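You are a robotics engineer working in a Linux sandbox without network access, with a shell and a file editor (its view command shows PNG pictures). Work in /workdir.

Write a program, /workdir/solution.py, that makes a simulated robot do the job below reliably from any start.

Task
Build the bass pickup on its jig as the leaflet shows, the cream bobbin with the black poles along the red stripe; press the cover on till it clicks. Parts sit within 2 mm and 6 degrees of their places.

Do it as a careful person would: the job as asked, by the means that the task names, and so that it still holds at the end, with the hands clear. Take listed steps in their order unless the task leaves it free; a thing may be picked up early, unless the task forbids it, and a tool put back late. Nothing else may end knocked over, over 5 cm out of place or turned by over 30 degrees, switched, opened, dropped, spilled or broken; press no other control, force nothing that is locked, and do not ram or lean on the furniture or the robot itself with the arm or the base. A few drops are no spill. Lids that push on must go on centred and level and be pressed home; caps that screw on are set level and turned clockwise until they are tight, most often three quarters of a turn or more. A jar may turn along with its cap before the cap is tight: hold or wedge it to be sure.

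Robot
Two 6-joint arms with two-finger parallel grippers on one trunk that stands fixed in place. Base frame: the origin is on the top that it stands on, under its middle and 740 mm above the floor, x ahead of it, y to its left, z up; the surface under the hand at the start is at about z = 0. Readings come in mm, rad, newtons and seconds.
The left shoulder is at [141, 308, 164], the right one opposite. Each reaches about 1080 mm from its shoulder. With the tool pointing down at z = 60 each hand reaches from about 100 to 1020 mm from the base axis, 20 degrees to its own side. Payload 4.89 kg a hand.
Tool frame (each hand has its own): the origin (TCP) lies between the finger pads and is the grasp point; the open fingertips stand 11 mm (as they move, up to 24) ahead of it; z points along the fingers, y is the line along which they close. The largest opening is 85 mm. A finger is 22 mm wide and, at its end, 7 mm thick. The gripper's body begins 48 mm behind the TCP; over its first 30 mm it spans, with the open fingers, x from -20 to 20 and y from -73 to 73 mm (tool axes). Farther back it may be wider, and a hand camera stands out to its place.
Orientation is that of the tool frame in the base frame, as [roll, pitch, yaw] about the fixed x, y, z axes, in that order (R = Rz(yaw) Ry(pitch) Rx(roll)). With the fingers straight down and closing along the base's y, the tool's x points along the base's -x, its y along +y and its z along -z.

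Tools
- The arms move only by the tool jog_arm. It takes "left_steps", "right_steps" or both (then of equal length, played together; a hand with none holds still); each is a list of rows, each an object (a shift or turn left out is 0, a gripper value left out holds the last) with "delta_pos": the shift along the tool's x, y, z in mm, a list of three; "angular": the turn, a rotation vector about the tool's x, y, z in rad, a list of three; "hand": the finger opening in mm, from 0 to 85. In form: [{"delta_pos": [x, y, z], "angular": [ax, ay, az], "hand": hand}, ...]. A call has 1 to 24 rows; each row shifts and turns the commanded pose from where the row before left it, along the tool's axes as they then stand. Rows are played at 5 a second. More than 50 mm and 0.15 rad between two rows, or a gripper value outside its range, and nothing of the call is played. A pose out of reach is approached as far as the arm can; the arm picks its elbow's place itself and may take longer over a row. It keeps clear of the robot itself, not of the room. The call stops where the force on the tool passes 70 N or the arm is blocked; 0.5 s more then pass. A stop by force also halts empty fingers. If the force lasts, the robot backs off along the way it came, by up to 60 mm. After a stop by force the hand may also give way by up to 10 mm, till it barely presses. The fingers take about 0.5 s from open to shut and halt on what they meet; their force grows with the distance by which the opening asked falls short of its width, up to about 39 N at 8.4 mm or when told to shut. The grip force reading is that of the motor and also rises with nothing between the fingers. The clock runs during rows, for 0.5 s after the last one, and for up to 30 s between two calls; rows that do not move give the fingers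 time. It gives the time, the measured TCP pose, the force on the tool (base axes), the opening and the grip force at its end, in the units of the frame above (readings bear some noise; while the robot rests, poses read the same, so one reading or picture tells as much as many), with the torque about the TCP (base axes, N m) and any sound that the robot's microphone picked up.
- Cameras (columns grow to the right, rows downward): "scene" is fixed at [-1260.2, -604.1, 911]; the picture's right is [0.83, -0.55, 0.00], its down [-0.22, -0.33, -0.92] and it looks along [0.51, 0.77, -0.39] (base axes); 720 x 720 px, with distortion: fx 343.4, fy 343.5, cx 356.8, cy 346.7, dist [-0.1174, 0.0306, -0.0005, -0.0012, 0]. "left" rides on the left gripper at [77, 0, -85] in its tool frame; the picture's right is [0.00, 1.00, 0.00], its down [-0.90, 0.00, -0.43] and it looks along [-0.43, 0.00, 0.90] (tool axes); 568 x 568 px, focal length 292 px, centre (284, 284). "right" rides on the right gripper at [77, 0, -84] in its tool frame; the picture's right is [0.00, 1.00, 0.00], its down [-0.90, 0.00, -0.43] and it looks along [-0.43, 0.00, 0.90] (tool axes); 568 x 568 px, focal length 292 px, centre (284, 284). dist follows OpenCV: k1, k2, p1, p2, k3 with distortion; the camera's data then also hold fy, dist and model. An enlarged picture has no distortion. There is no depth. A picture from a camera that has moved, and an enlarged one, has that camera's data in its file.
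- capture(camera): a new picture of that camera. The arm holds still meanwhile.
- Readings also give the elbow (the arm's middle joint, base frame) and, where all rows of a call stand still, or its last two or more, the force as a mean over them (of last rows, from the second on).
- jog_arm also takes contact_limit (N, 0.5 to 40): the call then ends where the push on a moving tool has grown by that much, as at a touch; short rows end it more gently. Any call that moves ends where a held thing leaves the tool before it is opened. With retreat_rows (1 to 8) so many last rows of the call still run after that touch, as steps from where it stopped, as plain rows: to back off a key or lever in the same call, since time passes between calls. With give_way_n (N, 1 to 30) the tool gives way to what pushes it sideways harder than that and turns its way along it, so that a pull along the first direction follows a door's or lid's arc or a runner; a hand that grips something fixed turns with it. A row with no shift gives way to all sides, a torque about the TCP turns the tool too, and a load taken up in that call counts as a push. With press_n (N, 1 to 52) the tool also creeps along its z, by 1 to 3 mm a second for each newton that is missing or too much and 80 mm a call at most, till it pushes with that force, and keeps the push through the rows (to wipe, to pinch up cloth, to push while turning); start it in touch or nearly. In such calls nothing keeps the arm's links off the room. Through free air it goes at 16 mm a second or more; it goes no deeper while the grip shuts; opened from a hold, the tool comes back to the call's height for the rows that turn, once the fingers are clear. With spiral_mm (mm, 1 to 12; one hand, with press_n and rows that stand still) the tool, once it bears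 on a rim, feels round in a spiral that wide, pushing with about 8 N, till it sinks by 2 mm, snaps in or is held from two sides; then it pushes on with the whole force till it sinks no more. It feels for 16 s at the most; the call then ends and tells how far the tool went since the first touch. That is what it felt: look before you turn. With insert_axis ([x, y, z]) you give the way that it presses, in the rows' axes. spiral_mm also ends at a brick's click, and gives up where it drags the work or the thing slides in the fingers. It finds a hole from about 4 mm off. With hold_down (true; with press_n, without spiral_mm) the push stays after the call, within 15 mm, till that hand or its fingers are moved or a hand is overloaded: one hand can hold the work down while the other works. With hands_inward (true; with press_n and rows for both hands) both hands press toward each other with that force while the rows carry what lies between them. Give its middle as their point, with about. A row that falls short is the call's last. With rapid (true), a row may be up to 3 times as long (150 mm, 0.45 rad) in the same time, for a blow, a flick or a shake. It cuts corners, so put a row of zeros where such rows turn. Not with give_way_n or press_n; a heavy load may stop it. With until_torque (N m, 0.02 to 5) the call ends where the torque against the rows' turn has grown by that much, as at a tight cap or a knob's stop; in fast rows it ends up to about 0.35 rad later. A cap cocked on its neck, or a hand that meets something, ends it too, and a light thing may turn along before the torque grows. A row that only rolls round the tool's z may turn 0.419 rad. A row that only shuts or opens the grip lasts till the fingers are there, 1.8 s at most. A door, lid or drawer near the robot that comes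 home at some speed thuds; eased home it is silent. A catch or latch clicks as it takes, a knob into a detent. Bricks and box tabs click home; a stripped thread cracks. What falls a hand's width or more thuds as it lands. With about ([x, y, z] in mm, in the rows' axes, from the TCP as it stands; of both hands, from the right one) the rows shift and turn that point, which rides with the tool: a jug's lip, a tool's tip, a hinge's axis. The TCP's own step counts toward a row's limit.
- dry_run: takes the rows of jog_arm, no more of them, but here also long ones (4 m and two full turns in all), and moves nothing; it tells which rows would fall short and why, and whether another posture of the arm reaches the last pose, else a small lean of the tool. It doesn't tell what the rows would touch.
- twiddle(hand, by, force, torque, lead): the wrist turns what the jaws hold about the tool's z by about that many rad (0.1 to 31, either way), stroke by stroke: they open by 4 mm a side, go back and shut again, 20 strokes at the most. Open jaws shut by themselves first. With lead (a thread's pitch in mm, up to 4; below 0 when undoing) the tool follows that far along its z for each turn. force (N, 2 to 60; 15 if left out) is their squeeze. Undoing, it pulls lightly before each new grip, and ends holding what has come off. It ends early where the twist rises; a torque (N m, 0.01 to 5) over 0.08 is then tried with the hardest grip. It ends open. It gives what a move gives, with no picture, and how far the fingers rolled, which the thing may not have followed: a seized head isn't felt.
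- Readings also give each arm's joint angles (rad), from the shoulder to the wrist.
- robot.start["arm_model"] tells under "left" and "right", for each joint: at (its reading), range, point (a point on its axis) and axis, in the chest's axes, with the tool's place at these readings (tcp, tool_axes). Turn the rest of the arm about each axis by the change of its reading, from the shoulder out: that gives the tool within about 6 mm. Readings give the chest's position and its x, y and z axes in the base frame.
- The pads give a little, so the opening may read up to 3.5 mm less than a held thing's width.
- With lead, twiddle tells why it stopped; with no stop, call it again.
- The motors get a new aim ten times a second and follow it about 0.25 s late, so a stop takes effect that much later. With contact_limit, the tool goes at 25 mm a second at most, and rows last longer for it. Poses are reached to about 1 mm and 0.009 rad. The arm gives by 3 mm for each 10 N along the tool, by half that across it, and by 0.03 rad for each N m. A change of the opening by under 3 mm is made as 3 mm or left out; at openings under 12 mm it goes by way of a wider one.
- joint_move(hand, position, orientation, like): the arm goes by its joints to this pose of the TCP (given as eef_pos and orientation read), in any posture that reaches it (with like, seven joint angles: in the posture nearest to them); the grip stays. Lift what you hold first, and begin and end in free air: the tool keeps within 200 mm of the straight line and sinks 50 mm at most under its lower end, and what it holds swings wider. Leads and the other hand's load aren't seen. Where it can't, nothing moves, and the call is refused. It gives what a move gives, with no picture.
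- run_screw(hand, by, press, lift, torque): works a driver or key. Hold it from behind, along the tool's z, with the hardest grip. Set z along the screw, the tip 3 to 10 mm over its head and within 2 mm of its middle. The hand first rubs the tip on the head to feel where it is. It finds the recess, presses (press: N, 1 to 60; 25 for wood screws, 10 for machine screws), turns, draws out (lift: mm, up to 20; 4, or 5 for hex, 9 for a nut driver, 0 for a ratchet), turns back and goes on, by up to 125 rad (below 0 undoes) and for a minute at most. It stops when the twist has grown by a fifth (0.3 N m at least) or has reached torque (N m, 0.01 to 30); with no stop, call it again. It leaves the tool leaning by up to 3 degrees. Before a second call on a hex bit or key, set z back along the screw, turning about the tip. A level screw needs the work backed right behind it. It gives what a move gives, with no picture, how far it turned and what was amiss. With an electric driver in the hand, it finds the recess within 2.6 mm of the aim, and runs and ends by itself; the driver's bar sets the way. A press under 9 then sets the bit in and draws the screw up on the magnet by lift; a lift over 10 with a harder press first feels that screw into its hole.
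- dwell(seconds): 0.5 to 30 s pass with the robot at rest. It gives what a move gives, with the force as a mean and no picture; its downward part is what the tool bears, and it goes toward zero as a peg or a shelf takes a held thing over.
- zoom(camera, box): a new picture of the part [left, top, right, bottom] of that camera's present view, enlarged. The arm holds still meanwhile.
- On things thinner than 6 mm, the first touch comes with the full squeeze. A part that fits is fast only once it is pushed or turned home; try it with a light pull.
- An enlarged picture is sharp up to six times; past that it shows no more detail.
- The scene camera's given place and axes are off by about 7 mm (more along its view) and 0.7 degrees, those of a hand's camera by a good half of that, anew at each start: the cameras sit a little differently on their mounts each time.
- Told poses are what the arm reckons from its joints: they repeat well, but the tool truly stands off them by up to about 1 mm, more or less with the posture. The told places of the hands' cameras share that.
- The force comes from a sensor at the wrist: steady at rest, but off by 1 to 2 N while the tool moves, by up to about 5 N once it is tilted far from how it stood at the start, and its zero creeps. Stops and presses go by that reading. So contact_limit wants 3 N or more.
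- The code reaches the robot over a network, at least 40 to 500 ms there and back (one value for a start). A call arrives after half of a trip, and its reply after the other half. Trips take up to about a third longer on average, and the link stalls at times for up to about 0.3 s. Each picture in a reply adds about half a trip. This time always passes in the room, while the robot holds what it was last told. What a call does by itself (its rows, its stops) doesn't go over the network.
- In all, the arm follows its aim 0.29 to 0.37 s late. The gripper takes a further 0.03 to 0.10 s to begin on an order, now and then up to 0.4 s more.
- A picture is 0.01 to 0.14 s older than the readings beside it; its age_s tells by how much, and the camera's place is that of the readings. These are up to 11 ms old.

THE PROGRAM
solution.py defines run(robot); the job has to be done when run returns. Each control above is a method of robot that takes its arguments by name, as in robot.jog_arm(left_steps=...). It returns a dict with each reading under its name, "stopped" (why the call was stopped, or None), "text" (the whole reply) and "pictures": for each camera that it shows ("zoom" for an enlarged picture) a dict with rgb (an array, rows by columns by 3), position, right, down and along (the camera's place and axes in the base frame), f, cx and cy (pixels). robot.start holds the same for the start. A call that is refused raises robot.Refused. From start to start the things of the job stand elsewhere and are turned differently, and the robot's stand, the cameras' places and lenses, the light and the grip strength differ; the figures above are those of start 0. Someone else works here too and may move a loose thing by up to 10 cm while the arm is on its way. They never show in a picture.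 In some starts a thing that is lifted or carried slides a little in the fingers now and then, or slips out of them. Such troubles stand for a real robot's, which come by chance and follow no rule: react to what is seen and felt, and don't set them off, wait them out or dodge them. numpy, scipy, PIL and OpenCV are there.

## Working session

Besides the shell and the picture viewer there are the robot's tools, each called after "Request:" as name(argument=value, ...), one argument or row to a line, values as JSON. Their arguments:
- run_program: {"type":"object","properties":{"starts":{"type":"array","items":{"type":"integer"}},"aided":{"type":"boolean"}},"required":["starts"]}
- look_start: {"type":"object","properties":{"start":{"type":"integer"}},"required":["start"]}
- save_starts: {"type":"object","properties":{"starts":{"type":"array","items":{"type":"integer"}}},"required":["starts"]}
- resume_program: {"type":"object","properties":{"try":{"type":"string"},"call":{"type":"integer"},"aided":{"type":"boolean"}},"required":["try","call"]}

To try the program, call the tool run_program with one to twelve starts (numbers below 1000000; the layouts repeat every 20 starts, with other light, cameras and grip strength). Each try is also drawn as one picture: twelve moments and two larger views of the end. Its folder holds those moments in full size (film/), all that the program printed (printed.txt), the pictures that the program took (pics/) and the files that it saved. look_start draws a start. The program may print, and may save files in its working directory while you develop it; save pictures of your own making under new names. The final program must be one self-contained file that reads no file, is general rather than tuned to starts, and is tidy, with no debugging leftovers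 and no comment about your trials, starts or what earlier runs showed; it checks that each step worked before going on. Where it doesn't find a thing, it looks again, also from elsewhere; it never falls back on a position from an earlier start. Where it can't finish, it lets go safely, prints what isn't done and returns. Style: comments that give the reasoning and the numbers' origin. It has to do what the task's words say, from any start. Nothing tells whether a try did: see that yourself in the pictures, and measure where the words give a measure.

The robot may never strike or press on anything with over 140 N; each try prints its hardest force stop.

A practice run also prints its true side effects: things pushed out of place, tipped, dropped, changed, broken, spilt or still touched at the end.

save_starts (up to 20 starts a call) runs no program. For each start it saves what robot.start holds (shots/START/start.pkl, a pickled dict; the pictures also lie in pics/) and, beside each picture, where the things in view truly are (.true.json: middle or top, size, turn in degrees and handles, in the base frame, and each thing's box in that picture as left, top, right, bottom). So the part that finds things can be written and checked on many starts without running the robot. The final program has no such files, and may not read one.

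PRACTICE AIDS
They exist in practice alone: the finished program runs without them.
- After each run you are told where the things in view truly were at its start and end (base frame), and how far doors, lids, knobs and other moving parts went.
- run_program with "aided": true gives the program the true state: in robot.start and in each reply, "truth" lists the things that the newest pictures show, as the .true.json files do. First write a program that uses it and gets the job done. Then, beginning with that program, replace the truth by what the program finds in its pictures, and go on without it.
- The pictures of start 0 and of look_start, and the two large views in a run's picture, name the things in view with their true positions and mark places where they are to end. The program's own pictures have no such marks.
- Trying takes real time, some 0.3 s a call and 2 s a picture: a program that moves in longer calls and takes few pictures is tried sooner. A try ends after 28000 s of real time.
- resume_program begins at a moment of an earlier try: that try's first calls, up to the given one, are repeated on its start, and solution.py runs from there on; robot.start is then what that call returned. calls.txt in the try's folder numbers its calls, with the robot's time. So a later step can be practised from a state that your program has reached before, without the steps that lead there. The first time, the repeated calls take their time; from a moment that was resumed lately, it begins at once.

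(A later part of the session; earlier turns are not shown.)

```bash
                return True
        return False

    def move_jig(self, pose):
        pose = Pose.of(*pose.p[:2], JIG_TOP, pose.yaw)
        for thing in self.built:
            thing.pose = pose @ self.jig.inverse() @ thing.pose
        self.jig = pose
        if self.bench:
            self.bench.put_jig(pose)

    def calibrate(self, arm):
        """Learn how the camera sits on the hand, and how high the fingertips really are."""
        # Places over the jig (x, y, z, yaw). Turning about the stripe shows the camera's
        # offset, the two heights its slant, and the steps along the stripe its roll.
        stations = ((70, -10, 130, math.pi / 2), (-70, -10, 130, math.pi / 2), (0, -15, 70, 0),
                    (0, -5, 70, math.pi / 2), (0, -15, 70, math.pi))
        views, hands = [], []
        for station in stations:
            arm.move(self.jig @ Pose.of(*station))
            views.append(arm.look(self.jig @ [0, STRIPE_Y, 0], 165))
            hands.append(arm.pose)
        found = calibrate(views)
        if found is None:
            return False
        arm.correction = found[0]
        self.move_jig(found[1])
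        self.bench = self.bench or Bench(self.jig)
        # Touch the jig's top with the fingertips.
        over = self.jig @ Pose.of(z=fingertip(12) + 4, yaw=math.pi)
        arm.move(over, opening=12)
        touched = arm.feel(over.shifted([0, 0, -8]))
        lift = JIG_TOP + fingertip(12) - arm.pose.p[2]
        arm.move(Pose.of(*arm.aim[:2], TRAVEL, arm.aim[3]))
        if not touched:
            return False
        # camera = hand + mount turned with the hand + a fixed shift
        system = np.vstack([np.hstack([hand.R, np.eye(3)[:, :2]]) for hand in hands])
        gaps = np.concatenate([view.told.p - hand.p for view, hand in zip(views, hands)])
        arm.bias = np.append(np.linalg.lstsq(system, gaps, rcond=None)[0][3:], lift)
        arm.aim[:3] += arm.bias
        mounts = [hand.shifted(arm.bias).inverse() @ view.told for view, hand in zip(views, hands)]
        arm.mount = Pose(np.mean([mount.p for mount in mounts], axis=0),
                         Rotation.from_matrix([mount.R for mount in mounts]).mean().as_matrix())
        arm.jig = self.jig  #dev
        return True

    # ---- knowing where things are

    def lacks(self, kind):
        """Whether fewer loose things of a kind are known than are still needed, colour by colour."""
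        needed = [step.light for step in STEPS[len(self.built):] if step.kind is kind]
        known = [thing.light for thing in self.loose if thing.kind is kind]
        short = sum(max(0, needed.count(light) - known.count(light)) for light in set(needed))
        return short > (known.count(None) if kind is POLE else 0)

    def is_new(self, place):
        return all(box.distance(place) > 3 for thing in self.loose + self.built for box in thing.boxes())

    def scan_flat(self, arm, wide, kind):
        known = [box for thing in self.loose + self.built if thing.kind is not POLE for box in thing.boxes()]
        for score, pose in flat_candidates(wide.without(known + [self.bench.leaflet]), kind):
            if score > 0.35 and self.lacks(kind):
                view = arm.look(pose.p, 150)
                share, pose = find_flat(view, self.bench, kind, pose, 8, 0.07)
                print('  ', kind.name, '%.2f %.2f' % (score, share), six(pose))  #dev
                if share > 0.6 and self.is_new(pose @ [0, 0, kind.top]):
                    self.loose.append(Thing(kind, pose, view))

    def scan_poles(self, arm):
        # Bare fixtures are hidden, as their holes look like poles, unless one may have fallen on them.
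        hidden = [box for box in self.obstacles()[2:] if box is not self.bench.jig or self.last_seen is None]
        candidates, tried = [], []
        for side in (0.29, 0.71):   # the half of the picture that the fingers leave free, in two pieces
            candidates += pole_candidates(arm.zoom(side, 0.29, 0.58).without(hidden, 2.0), self.bench)
        for score, place in sorted(candidates, key=lambda found: -found[0])[:16]:
            if self.lacks(POLE) and all(np.linalg.norm(place - old) > 15 for old in tried):
                tried.append(place)
                view = arm.look(place, 60).without(hidden)
                sure, pose = find_pole(view, self.bench, place, 8)
                print('   pole %.2f %.2f' % (score, sure), six(pose), side_shade(view, pose))  #dev
                if sure > 0.4 and self.is_new(pose.p):
                    self.loose.append(Thing(POLE, pose, view))

    def survey(self, arm):
        """Places from which an arm sees the whole board, its own side of it, and the ground by the mast."""
        x, y = self.jig.p[:2]
        return [Pose.of(x + 60, y, HIGH), Pose.of(x + 60, y + arm.sign * 150, 260),
                Pose.of(215, arm.sign * 180, 260, pitch=0.44)]

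    def stations(self):
        """(arm, place) to look from: around where a thing was last, then closely all over the table."""
        def looking_at(x, y, yaw):
            arm = self.active if self.active.sign * y > -200 else self.arms[int(y < 0)]
            # Near the mast the hand keeps back and leans, so that the camera looks in.
            if x < 200:
                return arm, Pose.of(230, y, 190, yaw / 4, 0.44)
            return arm, Pose.of(x, y, 190, yaw) @ Pose.of(x=30)

        if self.last_seen is not None:
            for yaw in (0, math.pi / 2, -math.pi / 2):
                yield looking_at(*self.last_seen[:2], yaw)
        for arm in sorted(self.arms, key=lambda arm: arm is not self.active):
            for y in (0, 160, 320) if arm is self.active else (160, 320):
                for x in (self.jig.p[0] + 100, self.jig.p[0] - 40, 100):
                    yield looking_at(x, arm.sign * y, -arm.sign * 0.6)
            for station in self.survey(arm):
                yield arm, station

    def search(self, stations):
        """Look from one place after another, as long as something is lacking."""
        for arm, station in stations:
            kinds = [kind for kind in (LID, BASEPLATE, COIL, POLE) if self.lacks(kind)]
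            if not kinds:
                break
            if not self.go(arm, station, 0):
                print('no way to', arm.side, six(station))  #dev
                continue
            print('scan', arm.side, six(station), [kind.name for kind in kinds])  #dev
            TAG[0] = 'scan'  #dev
            wide = arm.look() if kinds != [POLE] else None
            for kind in kinds:
                if kind is not POLE:
                    self.scan_flat(arm, wide, kind)
                elif station.p[2] < HIGH:   # from up there a pole is too small
                    self.scan_poles(arm)

    def forget(self, thing):
        self.last_seen = thing.pose.p
        self.loose.remove(thing)

    def see_again(self, arm, thing):
        """Renew a loose thing's pose from where the hand is."""
        TAG[0] = 'again'  #dev
        if thing.kind is POLE:
            view = arm.look(thing.pose.p, 70).without(
                [box for other in self.loose + self.built if other is not thing for box in other.boxes()], 0.0)
            score, pose = find_pole(view, self.bench, thing.pose.p, 15, thing.sight)
        else:
            view = arm.look(thing.pose @ [0, 0, 8], 140)
            score, pose = find_flat(view, self.bench, thing.kind, thing.pose, 12, 0.14)
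        print('   again', thing.kind.name, '%.2f' % score, six(pose), 'by', (pose.p - thing.pose.p), side_shade(view, pose) if thing.kind is POLE else '')  #dev
        if score < (0.4 if thing.kind is POLE else 0.6):
            self.forget(thing)
            raise Setback('the %s is no longer where it was' % thing.kind.name)
        if thing.lying and pose.R[:, 2] @ thing.pose.R[:, 2] < 0:
            pose = pose @ Pose.of(roll=math.pi)
        thing.pose = pose
        thing.note_colour(view)
        return view

    def see_jig(self, view):
        """Follow the jig, and with it all that is built. False if it is not near its last place."""
        view = in_red(view.without([box for thing in self.built for box in thing.boxes()], 0.5))
        pose = refine([view], STRIPE_EDGES, self.jig, LEVEL, reach=3.0)
        seen = support(view, STRIPE_EDGES, pose, least=0.1) > 0.6
        print('   jig', six(pose)[[0, 1, 3]], '%.2f' % support(view, STRIPE_EDGES, pose, least=0.1))  #dev
        if seen:
            self.move_jig(pose)
        return seen

    def see_built(self, view, thing):
        """Renew the pose of a flat part of the pickup, if it shows. Gives the share of its edges that do."""
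        later = self.built[self.built.index(thing) + 1:]
        view = view.without([box for other in later for box in other.boxes()], 0.5)
        pose = refine([view], thing.kind.edges, thing.pose, 0.3 * LEVEL, reach=1.0)
        share = support(view, thing.kind.edges, pose, least=0.2)
        print('   built', thing.kind.name, '%.2f' % share, six(self.jig.inverse() @ pose)[[0, 1, 3]])  #dev
        if share > 0.6:
            thing.pose = Pose.of(*pose.p[:2], thing.pose.p[2], pose.yaw)
        return share

    def seat(self, step):
        hosts = [self.built[index].pose for index in step.hosts] or [self.jig]
        yaw = self.jig.yaw + np.mean([wrap(host.yaw - self.jig.yaw) for host in hosts])
        return Pose.of(*np.mean([host.p for host in hosts], axis=0), yaw) @ step.place

    # ---- picking up and setting aside

    def feasible(self, arm, grasp, pose, obstacles):
        hand = pose @ grasp.hand
        return (has_room(arm, [hand @ Pose.of(z=z) for z in (0, 25, HOVER)], grasp.opening, obstacles)
                and has_room(arm, [hand], grasp.width, obstacles))

    def plan_grasp(self, thing, depth):
        """The best (arm, grasp) that has room and is within reach."""
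        options = []
        for grasp in grasps_of(thing, thing.pose, depth):
            hand = thing.pose @ grasp.hand
            for arm in self.arms:
                wound = abs(wrap(hand.yaw - arm.heading(hand.p)))
                across = max(0, -arm.sign * hand.p[1] - 150) / 25
                if wound < 2.8:
                    options.append((grasp.cost + 0.3 * wound + across + 4 * (arm is not self.active), arm, grasp))
        obstacles = self.obstacles(but=thing)
        for _, arm, grasp in sorted(options, key=lambda option: option[0]):
            hand = thing.pose @ grasp.hand
            if self.feasible(arm, grasp, thing.pose, obstacles) and arm.reaches(
                    Pose([*hand.p[:2], TRAVEL + 50], hand.R), hand @ Pose.of(z=HOVER), hand):
                if self.go(arm, hand @ Pose.of(z=HOVER), grasp.opening):
                    print('grasp', arm.side, six(hand), grasp.cost)  #dev
                    return arm, grasp
        raise Setback('there is no room to take the %s' % thing.kind.name)

    def pick(self, thing, step):
        for _ in range(3):
            before = thing.pose
            arm, grasp = self.plan_grasp(thing, step.depth)
            self.see_again(arm, thing)
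            change = before.inverse() @ thing.pose
            if np.linalg.norm(change.p) < 6 and change.tilt < 0.3 and self.feasible(
                    arm, grasp, thing.pose, self.obstacles(but=thing)):
                break
        else:
            raise Setback('the %s does not stay put' % thing.kind.name)
        arm.move(thing.pose @ grasp.hand @ Pose.of(z=22))
        before = thing.pose
        view = self.see_again(arm, thing)
        if (before.inverse() @ thing.pose).tilt > 0.3 or thing.light not in (step.light, None):
            raise Setback('the %s is not as it looked from afar' % thing.kind.name)
        hand = thing.pose @ grasp.hand
        if thing.kind is COIL:
            thing.pose = thing.pose @ Pose.of(yaw=math.pi * (copper_end(view, thing.pose) > 0))
        arm.move(hand @ Pose.of(z=14))
        # A touch on the way down means that something is under a finger; in the last 2 mm it is the ground.
        if arm.feel(hand, limit=4, step=3) and (hand.inverse() @ arm.pose).p[2] > 2:
            self.forget(thing)
            raise Setback('something is in the way of the fingers')
        error = (hand.inverse() @ arm.pose).p[2]
        if abs(error) > 0.6:
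            arm.follow([arm.aimed @ Pose.of(z=-error)])
        print('   at grasp', six(hand.inverse() @ arm.pose), arm.force)  #dev
        self.forget(thing)
        if abs(arm.grip(0) - grasp.width) > 2.5:
            arm.grip(grasp.opening)
            raise Setback('the fingers missed the %s' % thing.kind.name)
        self.hold = Hold(arm, thing)
        # Straight up at first, since the hand may be nearly flat; then back the way it came.
        arm.move(hand.shifted([0, 0, 6]), (hand @ Pose.of(z=25)).shifted([0, 0, 6]), step=15)
        self.hold.check()

    def free_places(self, radius):
        """Places on level ground with nothing within the radius, the nearest to the jig and the hand first."""
        places = [self.bench.frame @ [x, y, 0] for x in range(-330, 331, 30) for y in range(-180, 151, 30)]
        obstacles = self.obstacles()[2:]
        for place in sorted(places, key=lambda at: np.linalg.norm(at - self.jig.p) + np.linalg.norm(at - self.active.pose.p)):
            place[2] = self.bench.ground(place)
            if (place[0] > 170 and min(box.distance(place + [0, 0, 5]) for box in obstacles) > radius
                    and abs(self.bench.board.distance(place * [1, 1, 0] - [0, 0, 20])) > min(radius, 19.9)):
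                yield place

    def set_aside(self):
        """Put the held thing down where there is room to take it in a better way: a pole on its foot
        if the hand can turn it so, or else lying where a steep grasp has room."""
        hold = self.hold
        arm, thing = hold.arm, hold.thing
        lying = thing.kind is POLE and hold.inside.tilt > 0.7
        attitude = Pose([0, 0, POLE_RADIUS], hold.inside.R) if lying else Pose.of(z=POLE.top * (thing.kind is POLE))
        obstacles = self.obstacles()
        for place in self.free_places(25 if thing.kind is POLE else 70):
            poses = [Pose.of(*place, yaw) @ attitude for yaw in TURNS]
            for pose in sorted(poses, key=lambda pose: abs(wrap(hold.hand_for(pose).yaw - arm.aim[3]))):
                hand = hold.hand_for(pose)
                if not has_room(arm, [hand.shifted([0, 0, 2]), hand @ Pose.of(z=40)], hold.width + 8, obstacles):
                    continue
                if lying and not any(self.feasible(arm, grasp, pose, obstacles) and arm.reaches(pose @ grasp.hand)
                                     for grasp in steep_grasps(pose, 5.0)):
                    continue
                if arm.reaches(hand) and self.carry(pose.shifted([0, 0, 10])):
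                    print('aside', six(pose), six(hand))  #dev
                    arm.feel(hand.shifted([0, 0, -4]))
                    hold.check()
                    self.let_go(25)
                    thing.pose, thing.sight = pose, None
                    self.loose.append(thing)
                    return
        raise Unfinished('there is no free place for the %s' % thing.kind.name)

    def let_go(self, rise):
        arm, width, self.hold = self.hold.arm, self.hold.width, None
        arm.grip(width + 8)
        arm.move(arm.aimed.shifted([0, 0, 2]) @ Pose.of(z=rise), step=15)

    # ---- putting in

    def see_both(self, step):
        """The held part and its seat, in one picture where possible, so that the camera's errors cancel."""
        hold = self.hold
        arm, thing = hold.arm, hold.thing
        TAG[0] = 'held'  #dev
        view = whole = arm.look(self.jig @ [0, 0, 12], 165)
        if thing.kind is POLE:
            view = arm.look(hold.pose @ [0, 0, -POLE.top], 65)
        if not hold.see(view):
            return False
        held = thing.boxes(view.hand @ hold.inside)
        if not self.see_jig(whole.without(held)):
            if not (self.spot_jig(arm) and self.carry(hold.pose)):
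                raise Unfinished('the jig is not in sight')
            return False
        for index in step.hosts:
            self.see_built(view.without(held), self.built[index])
        return True

    def aim_at(self, step):
        """The held part's pose on its seat. Of the two ways round, bobbins lie as in the leaflet, with
        the winding showing at the left end; the other parts go the way that winds the wrist less."""
        hold, seat = self.hold, self.seat(step)
        ways = [seat] if step.kind is COIL else [seat, seat @ Pose.of(yaw=math.pi)]
        return min(ways, key=lambda way: abs(wrap(hold.hand_for(way).yaw - hold.arm.heading(seat.p))))

    def lower(self, step, shift):
        """One try to bring the held part past its rim. Tells whether it is in."""
        hold, seat = self.hold, self.aim_at(step).shifted(shift)
        arm = hold.arm

        def hand(height, x=0.0, y=0.0):
            return hold.hand_for(seat.shifted([x, y, height]))

        def height():
            return hold.pose.p[2] - seat.p[2]

        # It cannot go lower than its seat, nor than where the fingertips land on something.
        bottom = max(0.0, JIG_TOP + step.under + fingertip(hold.width) - hand(0).p[2])
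        rim, before = step.entry, arm.force[2]
        blocked = arm.feel(hand(rim + 1))
        if not blocked and step.kind is not POLE:
            # The play is about 0.5 mm, as much as the arm's own error. So the part is rubbed round twice
            # while it sinks 1.5 mm, which makes 4 N on a rim: more would turn it in the fingers.
            arm.follow([hand(rim + 0.3 - 1.8 * i / 16, 0.7 * math.cos(i * math.pi / 4), 0.7 * math.sin(i * math.pi / 4))
                        for i in range(17)] + [hand(rim - 1.5)])
            blocked = arm.force[2] - before > 2.5 and height() > rim - 1
            print('   rubbed', six(seat.inverse() @ hold.pose)[:3], arm.force, blocked)  #dev
        # A chamfer stops it only for a moment, so it is pushed again as long as that gains something.
        last = rim + 0.2
        while not blocked and arm.feel(hand(bottom - 1.2), limit=4) and height() > bottom + 1.2:
            print('   stop', six(seat.inverse() @ hold.pose)[:3], arm.force)  #dev
            blocked, last = height() > last - 0.4, height()
        hold.check()
        print('   lowered', six(seat.inverse() @ hold.pose)[:3], arm.force, 'bottom %.1f' % bottom, blocked)  #dev
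        if height() < rim - 1.5:
            return True
        if step.kind is POLE and abs(height() - rim) > 0.8:
            hold.felt(height() - rim)
        arm.move(arm.aimed.shifted([0, 0, 4]), step=3)
        return False

    def insert(self, step):
        """Bring the held part into its seat. False if it will not go."""
        hold = self.hold
        if not self.carry(self.aim_at(step).shifted([0, 0, step.entry + 12])):
            return False
        if not self.see_both(step):
            return False
        for attempt in range(7):
            hold.arm.move(hold.hand_for(self.aim_at(step).shifted([0, 0, step.entry + 3.5])), step=10)
            hold.check()
            if not self.see_both(step):
                return False
            # From the third try on it aims a little aside, each time another way.
            shift = (attempt > 1) * 0.6 * np.array([math.cos(2.4 * attempt), math.sin(2.4 * attempt), 0])
            hold.arm.move(hold.hand_for(self.aim_at(step).shifted(shift + [0, 0, step.entry + 3])))
            if self.lower(step, shift):
                return True
        return False

    def press_home(self, arm, step):
        """Press the middle of a part that was let go. Gives how much its top then stands too high."""
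        # Shut fingers fit between the poles; on the cover they bear on both its sides, outside of them.
        opening = 38 if step.kind is LID else 0
        seat = self.seat(step)
        yaw = seat.yaw + math.pi * round(wrap(arm.aim[3] - seat.yaw) / math.pi)
        home = Pose.of(*seat.p[:2], seat.p[2] + step.kind.top + fingertip(opening), yaw)
        arm.move(home.shifted([0, 0, step.entry + 5]), opening=opening)
        arm.feel(home.shifted([0, 0, -3]), step=1.5)
        print('   touch %.1f' % (arm.pose.p[2] - home.p[2]))  #dev
        if step.kind is LID:
            # Push fits take up to 30 N.
            for force in (36, 50):
                if not arm.sounds:
                    arm.press(force)
                    print('   press %.1f' % (arm.pose.p[2] - home.p[2]), arm.force, arm.opening, arm.sounds)  #dev
        elif arm.pose.p[2] > home.p[2] + 1:
            arm.press(8)
        proud = arm.pose.p[2] - home.p[2]
        arm.move(home.shifted([0, 0, 30]), step=15)
        return proud

    def confirm(self, arm, step, thing):
        """Count a part as built if it feels and looks so."""
        proud = self.press_home(arm, step)
        thing.pose = self.seat(step)
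        self.built.append(thing)
        TAG[0] = 'set'  #dev
        arm.grip(60)
        view = arm.look(self.jig @ [0, 0, 12], 165)
        self.see_jig(view)
        shown = [self.see_built(view, part) for part in (self.built[1:3] if step.kind is POLE else [thing])]
        print('   proud %.1f' % proud, shown, arm.sounds)  #dev
        if abs(proud) < 1.5 and (step.kind is POLE or shown[0] > 0.5) and (step.kind is not LID or arm.sounds):
            return
        self.built.pop()
        self.last_seen = thing.pose.p
        raise Setback('the %s is not in its seat' % step.name)

    # ---- the job

    def choose(self, step):
        for again in (False, True):
            if again:   # what is known may be out of date
                self.loose = [thing for thing in self.loose if thing.kind is not step.kind]
                self.search(self.stations())
            things = [thing for thing in self.loose if thing.kind is step.kind and thing.light in (step.light, None)]
            if things:
                return min(things, key=lambda thing: (thing.failures, thing.light is None,
                                                      np.linalg.norm(thing.pose.p - self.active.pose.p)))
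        raise Unfinished('no %s can be found' % step.name)

    def do(self, step):
        thing = self.choose(step)
        thing.failures += 1
        for _ in range(5):
            self.pick(thing, step)
            arm = self.hold.arm
            arm.sounds.clear()
            if self.hold.inside.tilt < 0.2 and self.insert(step):
                self.let_go(step.entry + 5)
                return self.confirm(arm, step, thing)
            self.set_aside()
        raise Setback('the %s will not go in' % step.name)

    def recover(self):
        """Get the hand empty and away, and find what has gone missing."""
        arm = self.active
        if self.hold and self.hold.kept:
            arm.move(arm.aimed @ Pose.of(z=15))
            self.set_aside()
        elif self.hold:
            self.last_seen, self.hold = self.hold.pose.p, None
        arm.move(arm.aimed @ Pose.of(z=40))
        self.search(self.stations())

    def build(self):
        self.set_up()
        setbacks = 0
        while len(self.built) < len(STEPS):
            step = STEPS[len(self.built)]
            print('STEP', len(self.built), step.name, self.active.reading['clock'])  #dev
            try:
                if setbacks:
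                    self.recover()
                self.do(step)
                setbacks = 0
            except Setback as trouble:
                print('%s; trying again' % trouble)
                setbacks += 1
                if setbacks > 8:
                    raise Unfinished(trouble)

    def clear_away(self):
        """Put down what is still held, and take the hand away."""
        if self.hold and self.hold.kept:
            self.set_aside()
        if self.active:
            self.park(self.active)


def run(robot):
    robot = Spy(robot)  #dev
    job = Job(robot)
    for work in (job.build, job.clear_away):
        try:
            work()
        except (Unfinished, Setback, robot.Refused) as trouble:
            print('Stopped: %s' % trouble)
    info(job)  #dev
    left = [step.name for step in STEPS[len(job.built):]]
    print('Not done: ' + ', '.join(left) if left else 'The pickup is built.')
E
sed -i 's/EAR_SPAN, EAR_WIDTH, EAR_TOP = 120.0, 16.0, 3.0/EAR_SPAN, EAR_WIDTH = 120.0, 16.0/' src/a_head.py; sed -i 's/EAR_TOP/FLOOR/g' src/b_geometry.py
python3 - <<'E'
s=open('/workdir/x_dev.py').read()
s=s.replace("LOG.append(p); s.things = t","p['rgb'] = cv2.imencode('.png', np.asarray(p['rgb'], np.uint8))[1]; LOG.append(p); s.things = t; print('      pic', len(LOG) - 1, TAG[0])")
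open('/workdir/x_dev.py','w').write(s)
s=open('/workdir/dev.py').read()
s=s.replace("        if 'rgb' not in p: continue\n","        if 'rgb' not in p: continue\n        if np.ndim(p['rgb'])<3: p['rgb']=cv2.imdecode(p['rgb'],1)\n").replace("        if p['hand']=='scene' or c is None: continue","        if p['hand']=='scene': continue\n        c=c or list(cal.values())[0]")
s=s.replace("from lib import *","from lib import *\nimport lib")
s+="\nlib.six=six; lib.TAG=['']\n"
open('/workdir/dev.py','w').write(s)
E
./build.sh x_dev.py && python3 -m pyflakes solution.py 2>/dev/null | head
```

```text
(no output)
```

Request:
run_program(
  starts=[6,0],
  aided=true,
)

```text
start 6: the program ran to its end; ended at 406 s after 259 calls; force stops 0; side effects: none; picture: runs/015_start6/film.png
truly, at the start (base frame, mm): brass baseplate middle [410.0, 125.0, 22.0], turned -90.0 degrees; cream wound bobbin middle [390.0, -30.0, 16.0], turned -93.0 degrees; black pole piece middle [338.0, 80.0, 18.0], turned 40.0 degrees; black wound bobbin middle [467.0, -79.0, 16.0], turned 71.0 degrees; silver pole piece middle [443.0, -295.0, 9.0], turned -53.0 degrees; pickup cover middle [441.0, -177.0, 14.0], turned 24.0 degrees; leaflet middle [610.0, -36.0, 133.0], turned -89.0 degrees; drum tension gauge middle [860.0, 160.0, 112.0], turned -90.0 degrees; drum key middle [829.0, 299.0, 66.0], turned -70.0 degrees; board wiper middle [850.0, -100.0, 75.0], turned -10.0 degrees; blue parts board middle [335.0, -30.0, 9.0], turned -90.0 degrees; pickup jig middle [305.0, -30.0, 23.0], turned -90.0 degrees
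truly, at the end (base frame, mm): brass baseplate middle [305.0, -30.0, 34.0], turned -90.0 degrees; cream wound bobbin middle [293.0, -29.0, 39.0], turned -91.0 degrees; black pole piece middle [185.0, 242.0, 9.0], turned 9.0 degrees; black pole piece middle [354.0, -187.0, 18.0], turned 19.0 degrees; black pole piece middle [205.0, 116.0, 18.0], turned 74.0 degrees; black pole piece middle [338.0, 80.0, 18.0], turned 40.0 degrees; black wound bobbin middle [317.0, -29.0, 39.0], turned -90.0 degrees; silver pole piece middle [318.0, -1.0, 41.0], turned -78.0 degrees; silver pole piece middle [317.0, -39.0, 41.0], turned 39.0 degrees; silver pole piece middle [317.0, -20.0, 41.0], turned 83.0 degrees; silver pole piece middle [443.0, -295.0, 9.0], turned -53.0 degrees; pickup cover middle [441.0, -177.0, 14.0], turned 24.0 degrees
 [0.23 0.   4.71] [-0.1 -0.6  0.5] bottom 6.6 False
      move [ 0.19  0.02 -0.8 ] [-0.32 -0.    0.37] 
      move [0.02 0.55 0.25] [-0.32  0.    0.32] 
   touch -0.2
      move [-0.38 -0.25  0.25] [-0.03 -0.29 -0.09] 
      pic 72 set
   jig [303.82 -29.93 -90.16] 1.00
   built bobbin 0.72 [ -0.93 -11.54  -0.52]
   built bobbin 0.98 [-0.69 12.11 -0.26]
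   proud -0.2 [0.7153846153846154, 0.975609756097561] []
STEP 6 silver pole 355.8
      move [-0.24 -0.01  0.6 ] [ 0.3  -0.11 -0.08] 
grasp right [337.24  80.36  43.77  45.    -0.    -0.01] 0.0
      pic 73 again
   again pole 0.80 [336.84  79.72  17.5    0.    -0.     0.01] by [-0.4  -0.64 -0.  ] 0.2881450653076172
      move [ 0.06 -0.05 -0.1 ] [-0.16 -0.22 -0.1 ] 
      pic 74 again
   again pole 0.78 [336.67  79.74  17.5    0.     0.     0.01] by [-0.16  0.02 -0.  ] 0.19109198451042175
the pole is not as it looked from afar; trying again
STEP 6 silver pole 361.4
      move [-0.01  0.09  0.24] [-0.1  -0.14 -0.06] 
there is no room to take the pole; trying again
STEP 6 silver pole 363.2
      move [-0.01 -0.3   0.15] [-0.07 -0.09 -0.04] 
      move [0.26 0.1  0.2 ] [-0.01 -0.12  0.21] 
grasp right [ 352.23 -187.05   43.77   22.5     0.     -0.  ] 0.0
      pic 75 again
   again pole 0.78 [ 353.07 -186.87   17.5    -0.     -0.01    0.01] by [ 0.84  0.18 -0.  ] 0.24536554515361786
      move [ 0.43 -0.16 -0.3 ] [ 0.11 -0.1   0.2 ] 
      pic 76 again
   again pole 0.76 [ 352.77 -187.06   17.5     0.      0.     -0.  ] by [-0.3  -0.19  0.  ] 0.1919597089290619
the pole is not as it looked from afar; trying again
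STEP 6 silver pole 373.7
      move [-0.21 -0.04 -0.29] [ 0.07 -0.07  0.13] 
there is no room to take the pole; trying again
STEP 6 silver pole 375.6
      move [ 0.17  0.17 -0.19] [ 0.05 -0.04  0.08] 
there is no room to take the pole; trying again
STEP 6 silver pole 380.6
      move [0.33 0.13 0.28] [ 0.03 -0.03  0.05] 
there is no room to take the pole; trying again
STEP 6 silver pole 385.1
      move [ 0.43  0.42 -0.12] [ 0.02 -0.02  0.04] 
there is no room to take the pole; trying again
STEP 6 silver pole 389.6
      move [0.3  0.52 0.42] [ 0.01 -0.01  0.02] 
there is no room to take the pole; trying again
STEP 6 silver pole 393.9
      move [ 0.31  0.39 -0.53] [ 0.01 -0.01  0.01] 
there is no room to take the pole; trying again
Stopped: there is no room to take the pole
      move [0.09 0.36 1.17] [ 0.17 -0.11 -0.32] 
Not done: silver pole, black pole, black pole, black pole, black pole, cover

start 0: the program ran to its end; ended at 324 s after 206 calls; force stops 0; side effects: none; picture: runs/015_start0/film.png
truly, at the start (base frame, mm): brass baseplate middle [310.0, 225.0, 22.0], turned -90.0 degrees; cream wound bobbin middle [290.0, 70.0, 16.0], turned -93.0 degrees; black pole piece middle [246.0, 329.0, 9.0], turned -68.0 degrees; black pole piece middle [290.0, 317.0, 9.0], turned 93.0 degrees; black wound bobbin middle [340.0, 70.0, 16.0], turned -87.0 degrees; silver pole piece middle [286.0, -228.0, 9.0], turned -149.0 degrees; silver pole piece middle [326.0, -207.0, 9.0], turned -51.0 degrees; pickup cover middle [317.0, -132.0, 14.0], turned -21.0 degrees; leaflet middle [493.0, 65.0, 133.0], turned -91.0 degrees; blue parts board middle [235.0, 70.0, 9.0], turned -90.0 degrees; pickup jig middle [205.0, 70.0, 23.0], turned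 -90.0 degrees; drum key middle [729.0, 399.0, 66.0], turned -70.0 degrees; drum tension gauge middle [760.0, 260.0, 112.0], turned -90.0 degrees
truly, at the end (base frame, mm): brass baseplate middle [206.0, 70.0, 34.0], turned -90.0 degrees; cream wound bobbin middle [194.0, 70.0, 39.0], turned -90.0 degrees; black pole piece middle [41.0, 100.0, 9.0], turned -1.0 degrees; black pole piece middle [246.0, 329.0, 9.0], turned -68.0 degrees; black pole piece middle [94.0, 90.0, 18.0], turned 8.0 degrees; black pole piece middle [290.0, 317.0, 9.0], turned 93.0 degrees; black wound bobbin middle [218.0, 69.0, 39.0], turned -90.0 degrees; silver pole piece middle [217.0, 98.0, 41.0], turned -157.0 degrees; silver pole piece middle [286.0, -228.0, 9.0], turned -149.0 degrees; silver pole piece middle [97.0, 142.0, 18.0], turned 107.0 degrees; silver pole piece middle [326.0, -207.0, 9.0], turned -51.0 degrees; pickup cover middle [317.0, -132.0, 14.0], turned -21.0 degrees
   again pole 0.46 [ 154.08 -188.78    8.5     0.      0.     -0.01] by [-0.   -0.04  0.  ] 0.9007057547569275
      move [0.27 0.16 0.4 ] [ 0.13 -0.12  0.1 ] 
   at grasp [-0.12 -0.21 -0.    0.13 -0.12  0.1 ] [ 0.  -0.2  0.4]
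      move [ 0.27 -0.04  0.1 ] [ 0.13 -0.12  0.1 ] 
      move [ 1.41 -0.53 -0.4 ] [-0.3  -0.05 -0.09] 
      pic 53 held
      pic 54 held
   held 1.00 [  0.03  -0.01 -26.34   0.    -0.35   0.  ] was [  0.06 -26.37   0.12]
   jig [204.88  69.78 -89.94] 1.00
   built bobbin 1.00 [-0.17 12.32  0.03]
      move [ 0.51  0.29 -0.07] [ 0.18 -0.18  0.09] 
      pic 55 held
      pic 56 held
   held 0.97 [ -0.01  -0.08 -26.29   0.    -0.28  -0.32] was [  0.03 -26.34  -0.35]
   jig [204.9   69.67 -89.94] 1.00
   built bobbin 1.00 [-0.08 12.43  0.19]
      move [0.38 0.48 0.48] [-0.03 -0.1  -0.23] 
   lowered [-0.45  0.05  6.08] [ 0.3 -0.4  0.3] bottom 7.0 False
      move [-0.22 -0.31 -0.1 ] [0.03 0.3  0.06] 
      move [ 0.14 -0.08 -0.25] [0.03 0.17 0.09] 
   touch -0.3
      move [ 0.04 -0.18  0.15] [-0.03  0.17  0.09] 
      pic 57 set
   jig [205.08  69.73 -89.93] 1.00
   built bobbin 0.78 [  0.53 -11.42  -0.1 ]
   built bobbin 0.87 [ 0.61 12.32  0.02]
   proud -0.3 [0.7769230769230769, 0.868421052631579] []
STEP 4 silver pole 280.8
there is no room to take the pole; trying again
STEP 4 silver pole 280.8
      move [0.2  0.04 0.2 ] [-0.02 -0.06 -0.06] 
there is no room to take the pole; trying again
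STEP 4 silver pole 285.3
      move [ 0.12 -0.3  -0.37] [-0.01 -0.04 -0.04] 
there is no room to take the pole; trying again
STEP 4 silver pole 289.4
      move [ 0.28 -0.11 -0.34] [-0.01 -0.03 -0.02] 
there is no room to take the pole; trying again
STEP 4 silver pole 293.7
      move [-0.01  0.41  0.38] [-0.   -0.02 -0.02] 
there is no room to take the pole; trying again
STEP 4 silver pole 298.0
      move [0.2  0.06 0.45] [-0.   -0.01 -0.01] 
there is no room to take the pole; trying again
STEP 4 silver pole 301.9
      move [-0.16 -0.06 -0.41] [-0.   -0.01 -0.01] 
there is no room to take the pole; trying again
STEP 4 silver pole 306.1
      move [ 0.01  0.16 -0.17] [-0. -0. -0.] 
there is no room to take the pole; trying again
STEP 4 silver pole 310.3
      move [ 0.02 -0.2  -0.31] [-0. -0. -0.] 
there is no room to take the pole; trying again
Stopped: there is no room to take the pole
      move [-0.15  0.28  1.37] [-0.   -0.11 -0.21] 
Not done: silver pole, silver pole, silver pole, black pole, black pole, black pole, black pole, cover
```

```bash
cd /workdir && ls && wc -l src/*.py && cat build.sh && cat src/a_head.py src/b_geometry.py
```

```text
__pycache__
base.py
build.sh
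cal.pkl
data.py
dev.py
jig.pkl
lib.py
m1.png
m2.png
m3.png
mont.py
pics
poles.txt
runs
shots
solution.py
src
start0
summ.py
t1.py
t10.py
t11.py
t12.py
t13.py
t14.py
t15.py
t16.py
t17.py
t2.py
t3.py
t4.py
t5.py
t6.py
t7.py
t8.py
t9.py
vis.py
x_dev.py
x_e1.py
x_e2.py
x_e3.py
x_e4.py
x_reach.py
x_surv.py
   45 src/a_head.py
  176 src/b_geometry.py
  178 src/c_vision.py
   40 src/d_bench.py
  186 src/d_finding.py
   78 src/d_things.py
  156 src/e_arm.py
   92 src/f_grasps.py
   60 src/f_hold.py
  575 src/g_job.py
 1586 total
#!/bin/bash
# usage: build.sh [experiment file]
cd /workdir; cat src/[a-w]_*.py > lib.py; if [ -n "$1" ]; then cat lib.py "$@" > solution.py; else cp lib.py solution.py; fi; python3 -m py_compile solution.py
"""Build a bass pickup on its jig, in the leaflet's order.

    1. baseplate onto the jig's two pins
    2. both bobbins into its pockets, the cream one along the red stripe
    3. silver poles into the black bobbin, then black poles into the cream one
    4. cover on top, pressed till it clicks

Things are found by matching the edges of their known shapes in the pictures of
the hand cameras, which are first calibrated on the jig. Each part is looked at
again just before it is gripped, once more in the fingers, and when it is in
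place; whatever is not where it should be is searched for anew.

Lengths are in mm, angles in rad, forces in N. Every frame, the hand's too, is
upright when its angles are zero: x ahead, y to the left, z up.
"""
import copy
import math

import cv2
import numpy as np
from scipy.optimize import least_squares
from scipy.spatial.transform import Rotation

# The workpieces, as measured in enlarged pictures. A part's frame lies in the
# middle of its underside, with x along its length.
TRAY = (89.5, 49.3, 9.0)        # baseplate without its ears
WALL, FLOOR = 2.0, 3.0
EAR_SPAN, EAR_WIDTH = 120.0, 16.0
EAR_HOLE = 4.8
BOBBIN = (85.0, 21.0, 13.0)
BOBBIN_HOLE = 9.7
COVER = (90.2, 49.8, 9.4)
COVER_HOLE = 10.6
POLE_RADIUS, POLE_LENGTH, POLE_CHAMFER = 4.75, 17.0, 0.7
HOLES = (-28.5, -9.5, 9.5, 28.5)    # along a bobbin
ROW = 11.8                      # a bobbin's distance from the pickup's middle

# The fixture. The jig's frame lies in the middle of its top, with x along the
# line of the pins and y away from the red stripe.
JIG = (139.0, 78.0)
JIG_TOP = 29.0                  # above the table
PIN_X, PIN_RADIUS, PIN_HEIGHT = 52.5, 2.0, 8.0
STRIPE = (120.0, 7.0)
STRIPE_Y, STRIPE_Z = -34.0, 0.4
BOARD_TOP = 9.0


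# ---------------------------------------------------------------- geometry

def wrap(angle, period=2 * math.pi):
    """The equal angle that lies nearest to zero."""
    return (angle + period / 2) % period - period / 2


def unit(vectors):
    return vectors / np.linalg.norm(vectors, axis=-1, keepdims=True)


class Pose:
    """A frame: its origin p and its axes, the columns of R."""

    def __init__(self, p, R):
        self.p, self.R = np.array(p, float), R

    @classmethod
    def of(cls, x=0.0, y=0.0, z=0.0, yaw=0.0, pitch=0.0, roll=0.0):
        return cls([x, y, z], Rotation.from_euler('ZYX', [yaw, pitch, roll]).as_matrix())

    def __matmul__(self, other):
        """Another frame, or points, given in this frame's axes."""
        if isinstance(other, Pose):
            return Pose(self.p + self.R @ other.p, self.R @ other.R)
        return self.p + np.asarray(other, float) @ self.R.T

    def inverse(self):
        return Pose(-self.p @ self.R, self.R.T)

    def shifted(self, offset):
        """Shifted along the base's axes."""
        return Pose(self.p + offset, self.R)

    def nudged(self, six):
        """Shifted along and turned about its own axes."""
        return self @ Pose(six[:3], Rotation.from_rotvec(six[3:6]).as_matrix())

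    @property
    def yaw(self):
        return math.atan2(self.R[1, 0], self.R[0, 0])

    @property
    def tilt(self):
        return math.acos(min(1.0, self.R[2, 2]))


# An edge is an array of rows [point, tangent]. Outlines run anticlockwise and
# holes clockwise, so the material always lies to the left of the tangent.

def segment(a, b, spacing=2.0):
    a, b = np.array(a, float), np.array(b, float)
    count = max(2, int(np.linalg.norm(b - a) / spacing))
    along = (np.arange(count)[:, None] + 1) / (count + 1)
    return np.hstack([a + (b - a) * along, np.tile(unit(b - a), (count, 1))])


def arc(x, y, z, radius, count, start=0.0, sweep=2 * math.pi):
    angle = start + sweep * (np.arange(count) + 0.5) / count
    cos, sin, way = np.cos(angle), np.sin(angle), np.sign(sweep)
    return np.stack([x + radius * cos, y + radius * sin, np.full(count, z),
                     -way * sin, way * cos, np.zeros(count)], axis=1)


def hole(x, y, z, diameter, count=16):
    return arc(x, y, z, diameter / 2, count, sweep=-2 * math.pi)


def rectangle(x, y, z, length, width, spacing=2.0):
    """A negative width makes it run clockwise."""
    corners = [(x + i * length / 2, y + j * width / 2, z)
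               for i, j in ((-1, -1), (1, -1), (1, 1), (-1, 1))]
    return np.vstack([segment(corners[i - 1], corners[i], spacing) for i in range(4)])


def bobbin_edges():
    length, width, top = BOBBIN
    x, r = (length - width) / 2, width / 2
    return np.vstack([segment((-x, -r, top), (x, -r, top), 3), segment((x, r, top), (-x, r, top), 3),
                      arc(x, 0, top, r, 12, -math.pi / 2, math.pi),
                      arc(-x, 0, top, r, 12, math.pi / 2, math.pi)]
                     + [hole(at, 0, top, BOBBIN_HOLE) for at in HOLES])


def cover_edges():
    length, width, top = COVER
    return np.vstack([rectangle(0, 0, top, length, width, 3)]
                     + [hole(x, y, top, COVER_HOLE, 12) for x in HOLES for y in (-ROW, ROW)])


def baseplate_edges():
    length, width, top = TRAY
    edges = [rectangle(0, 0, top, length, width, 3)]
    for side in (-1, 1):
        edges.append(rectangle(0, side * ROW, top, length - 2 * WALL, 1.5 * WALL - width / 2, 4))
        root, end, y = side * (length / 2 + 4), side * EAR_SPAN / 2, side * EAR_WIDTH / 2
        corners = [(root, -y, FLOOR), (end, -y, FLOOR), (end, y, FLOOR), (root, y, FLOOR)]
        edges += [segment(a, b, 1.5) for a, b in zip(corners, corners[1:])]
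        edges.append(hole(side * PIN_X, 0, FLOOR, EAR_HOLE))
    return np.vstack(edges)


def pole_edges(eye):
    """What an eye at this place in the pole's frame sees of it. The frame lies
    in the pole's middle, with z along its axis."""
    up = math.copysign(1, eye[2])
    face, rim = up * POLE_LENGTH / 2, up * (POLE_LENGTH / 2 - POLE_CHAMFER)
    bearing, aside = math.atan2(eye[1], eye[0]), math.hypot(eye[0], eye[1])
    slant = math.atan2(aside, abs(eye[2] - face))
    edges = [arc(0, 0, rim, POLE_RADIUS, 12, bearing - math.pi / 2, math.pi)]
    if slant < 0.8:     # the far half of a 45 degree chamfer is still in sight
        edges.append(arc(0, 0, rim, POLE_RADIUS, 12, bearing + math.pi / 2, math.pi))
    if slant < 1.45:
        edges.append(arc(0, 0, face, POLE_RADIUS - POLE_CHAMFER, 20))
    if slant > 0.15:    # the side shows
        half = math.acos(POLE_RADIUS / aside)
        for way in (-1, 1):
            x, y = (POLE_RADIUS * f(bearing + way * half) for f in (math.cos, math.sin))
            edges.append(segment((x, y, way * -rim), (x, y, way * rim), 1 / math.sin(slant)))
        edges.append(arc(0, 0, -rim, POLE_RADIUS, 12, bearing - half, 2 * half))
    return np.vstack(edges)


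def seen_from(shape, pose, eye):
    """Points and tangents, in the base frame, of a shape: its edges, or a
    function that gives them for the place of the eye."""
    edges = shape(pose.inverse() @ eye) if callable(shape) else shape
    return pose @ edges[:, :3], edges[:, 3:] @ pose.R.T


class Box:
    """A block, given by two corners in some frame."""

    def __init__(self, frame, low, high):
        self.pose = frame @ Pose.of(*np.add(low, high) / 2)
        self.half = np.abs(np.subtract(high, low)) / 2
        self.top = self.pose.p[2] + np.abs(self.pose.R[2]) @ self.half

    def lattice(self, counts, grown=0.0):
        axes = [np.linspace(-half, half, count) for half, count in zip(self.half + grown, counts)]
        return self.pose @ np.stack(np.meshgrid(*axes), axis=-1).reshape(-1, 3)

    def distance(self, points):
        """How far each point is outside the block; below zero inside it."""
        beyond = np.abs(self.pose.inverse() @ points) - self.half
        return np.linalg.norm(np.maximum(beyond, 0), axis=-1) + np.minimum(beyond.max(axis=-1), 0)


def round_block(frame, radius, bottom, top):
    """An upright cylinder, as the four boxes that make up an octagon."""
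    return [Box(frame @ Pose.of(yaw=turn), (-radius, -0.414 * radius, bottom), (radius, 0.414 * radius, top))
            for turn in np.arange(4) * math.pi / 4]


def fingertip(opening):
    """How far the fingertips stand ahead of the TCP. They swing on 57 mm links:
    11 mm ahead when open, as the data sheet says, and 24.6 by touch when nearly shut."""
    return 11.0 + 57.15 * (math.sqrt(1 - (opening / 114.3 - 0.094) ** 2) - 0.759)


def finger_boxes(hand, opening):
    """The pads, the fingers behind them, their links and the palm."""
    inner, tip = opening / 2, -fingertip(opening)
    boxes = []
    for side in (-1, 1):
        boxes += [Box(hand, (-11, side * inner, tip), (11, side * (inner + 7.5), tip + 7)),
                  Box(hand, (-11, side * inner, tip + 7), (11, side * (inner + 14), tip + 41)),
                  Box(hand, (-19, side * inner, tip + 41), (19, side * (inner / 2 + 42), 48)),
                  Box(hand, (-20, 0, 48), (20, side * 73, 80))]
    return boxes


STRIPE_EDGES = rectangle(0, STRIPE_Y, STRIPE_Z, *STRIPE)
BASEPLATE_EDGES, BOBBIN_EDGES, COVER_EDGES = baseplate_edges(), bobbin_edges(), cover_edges()
```

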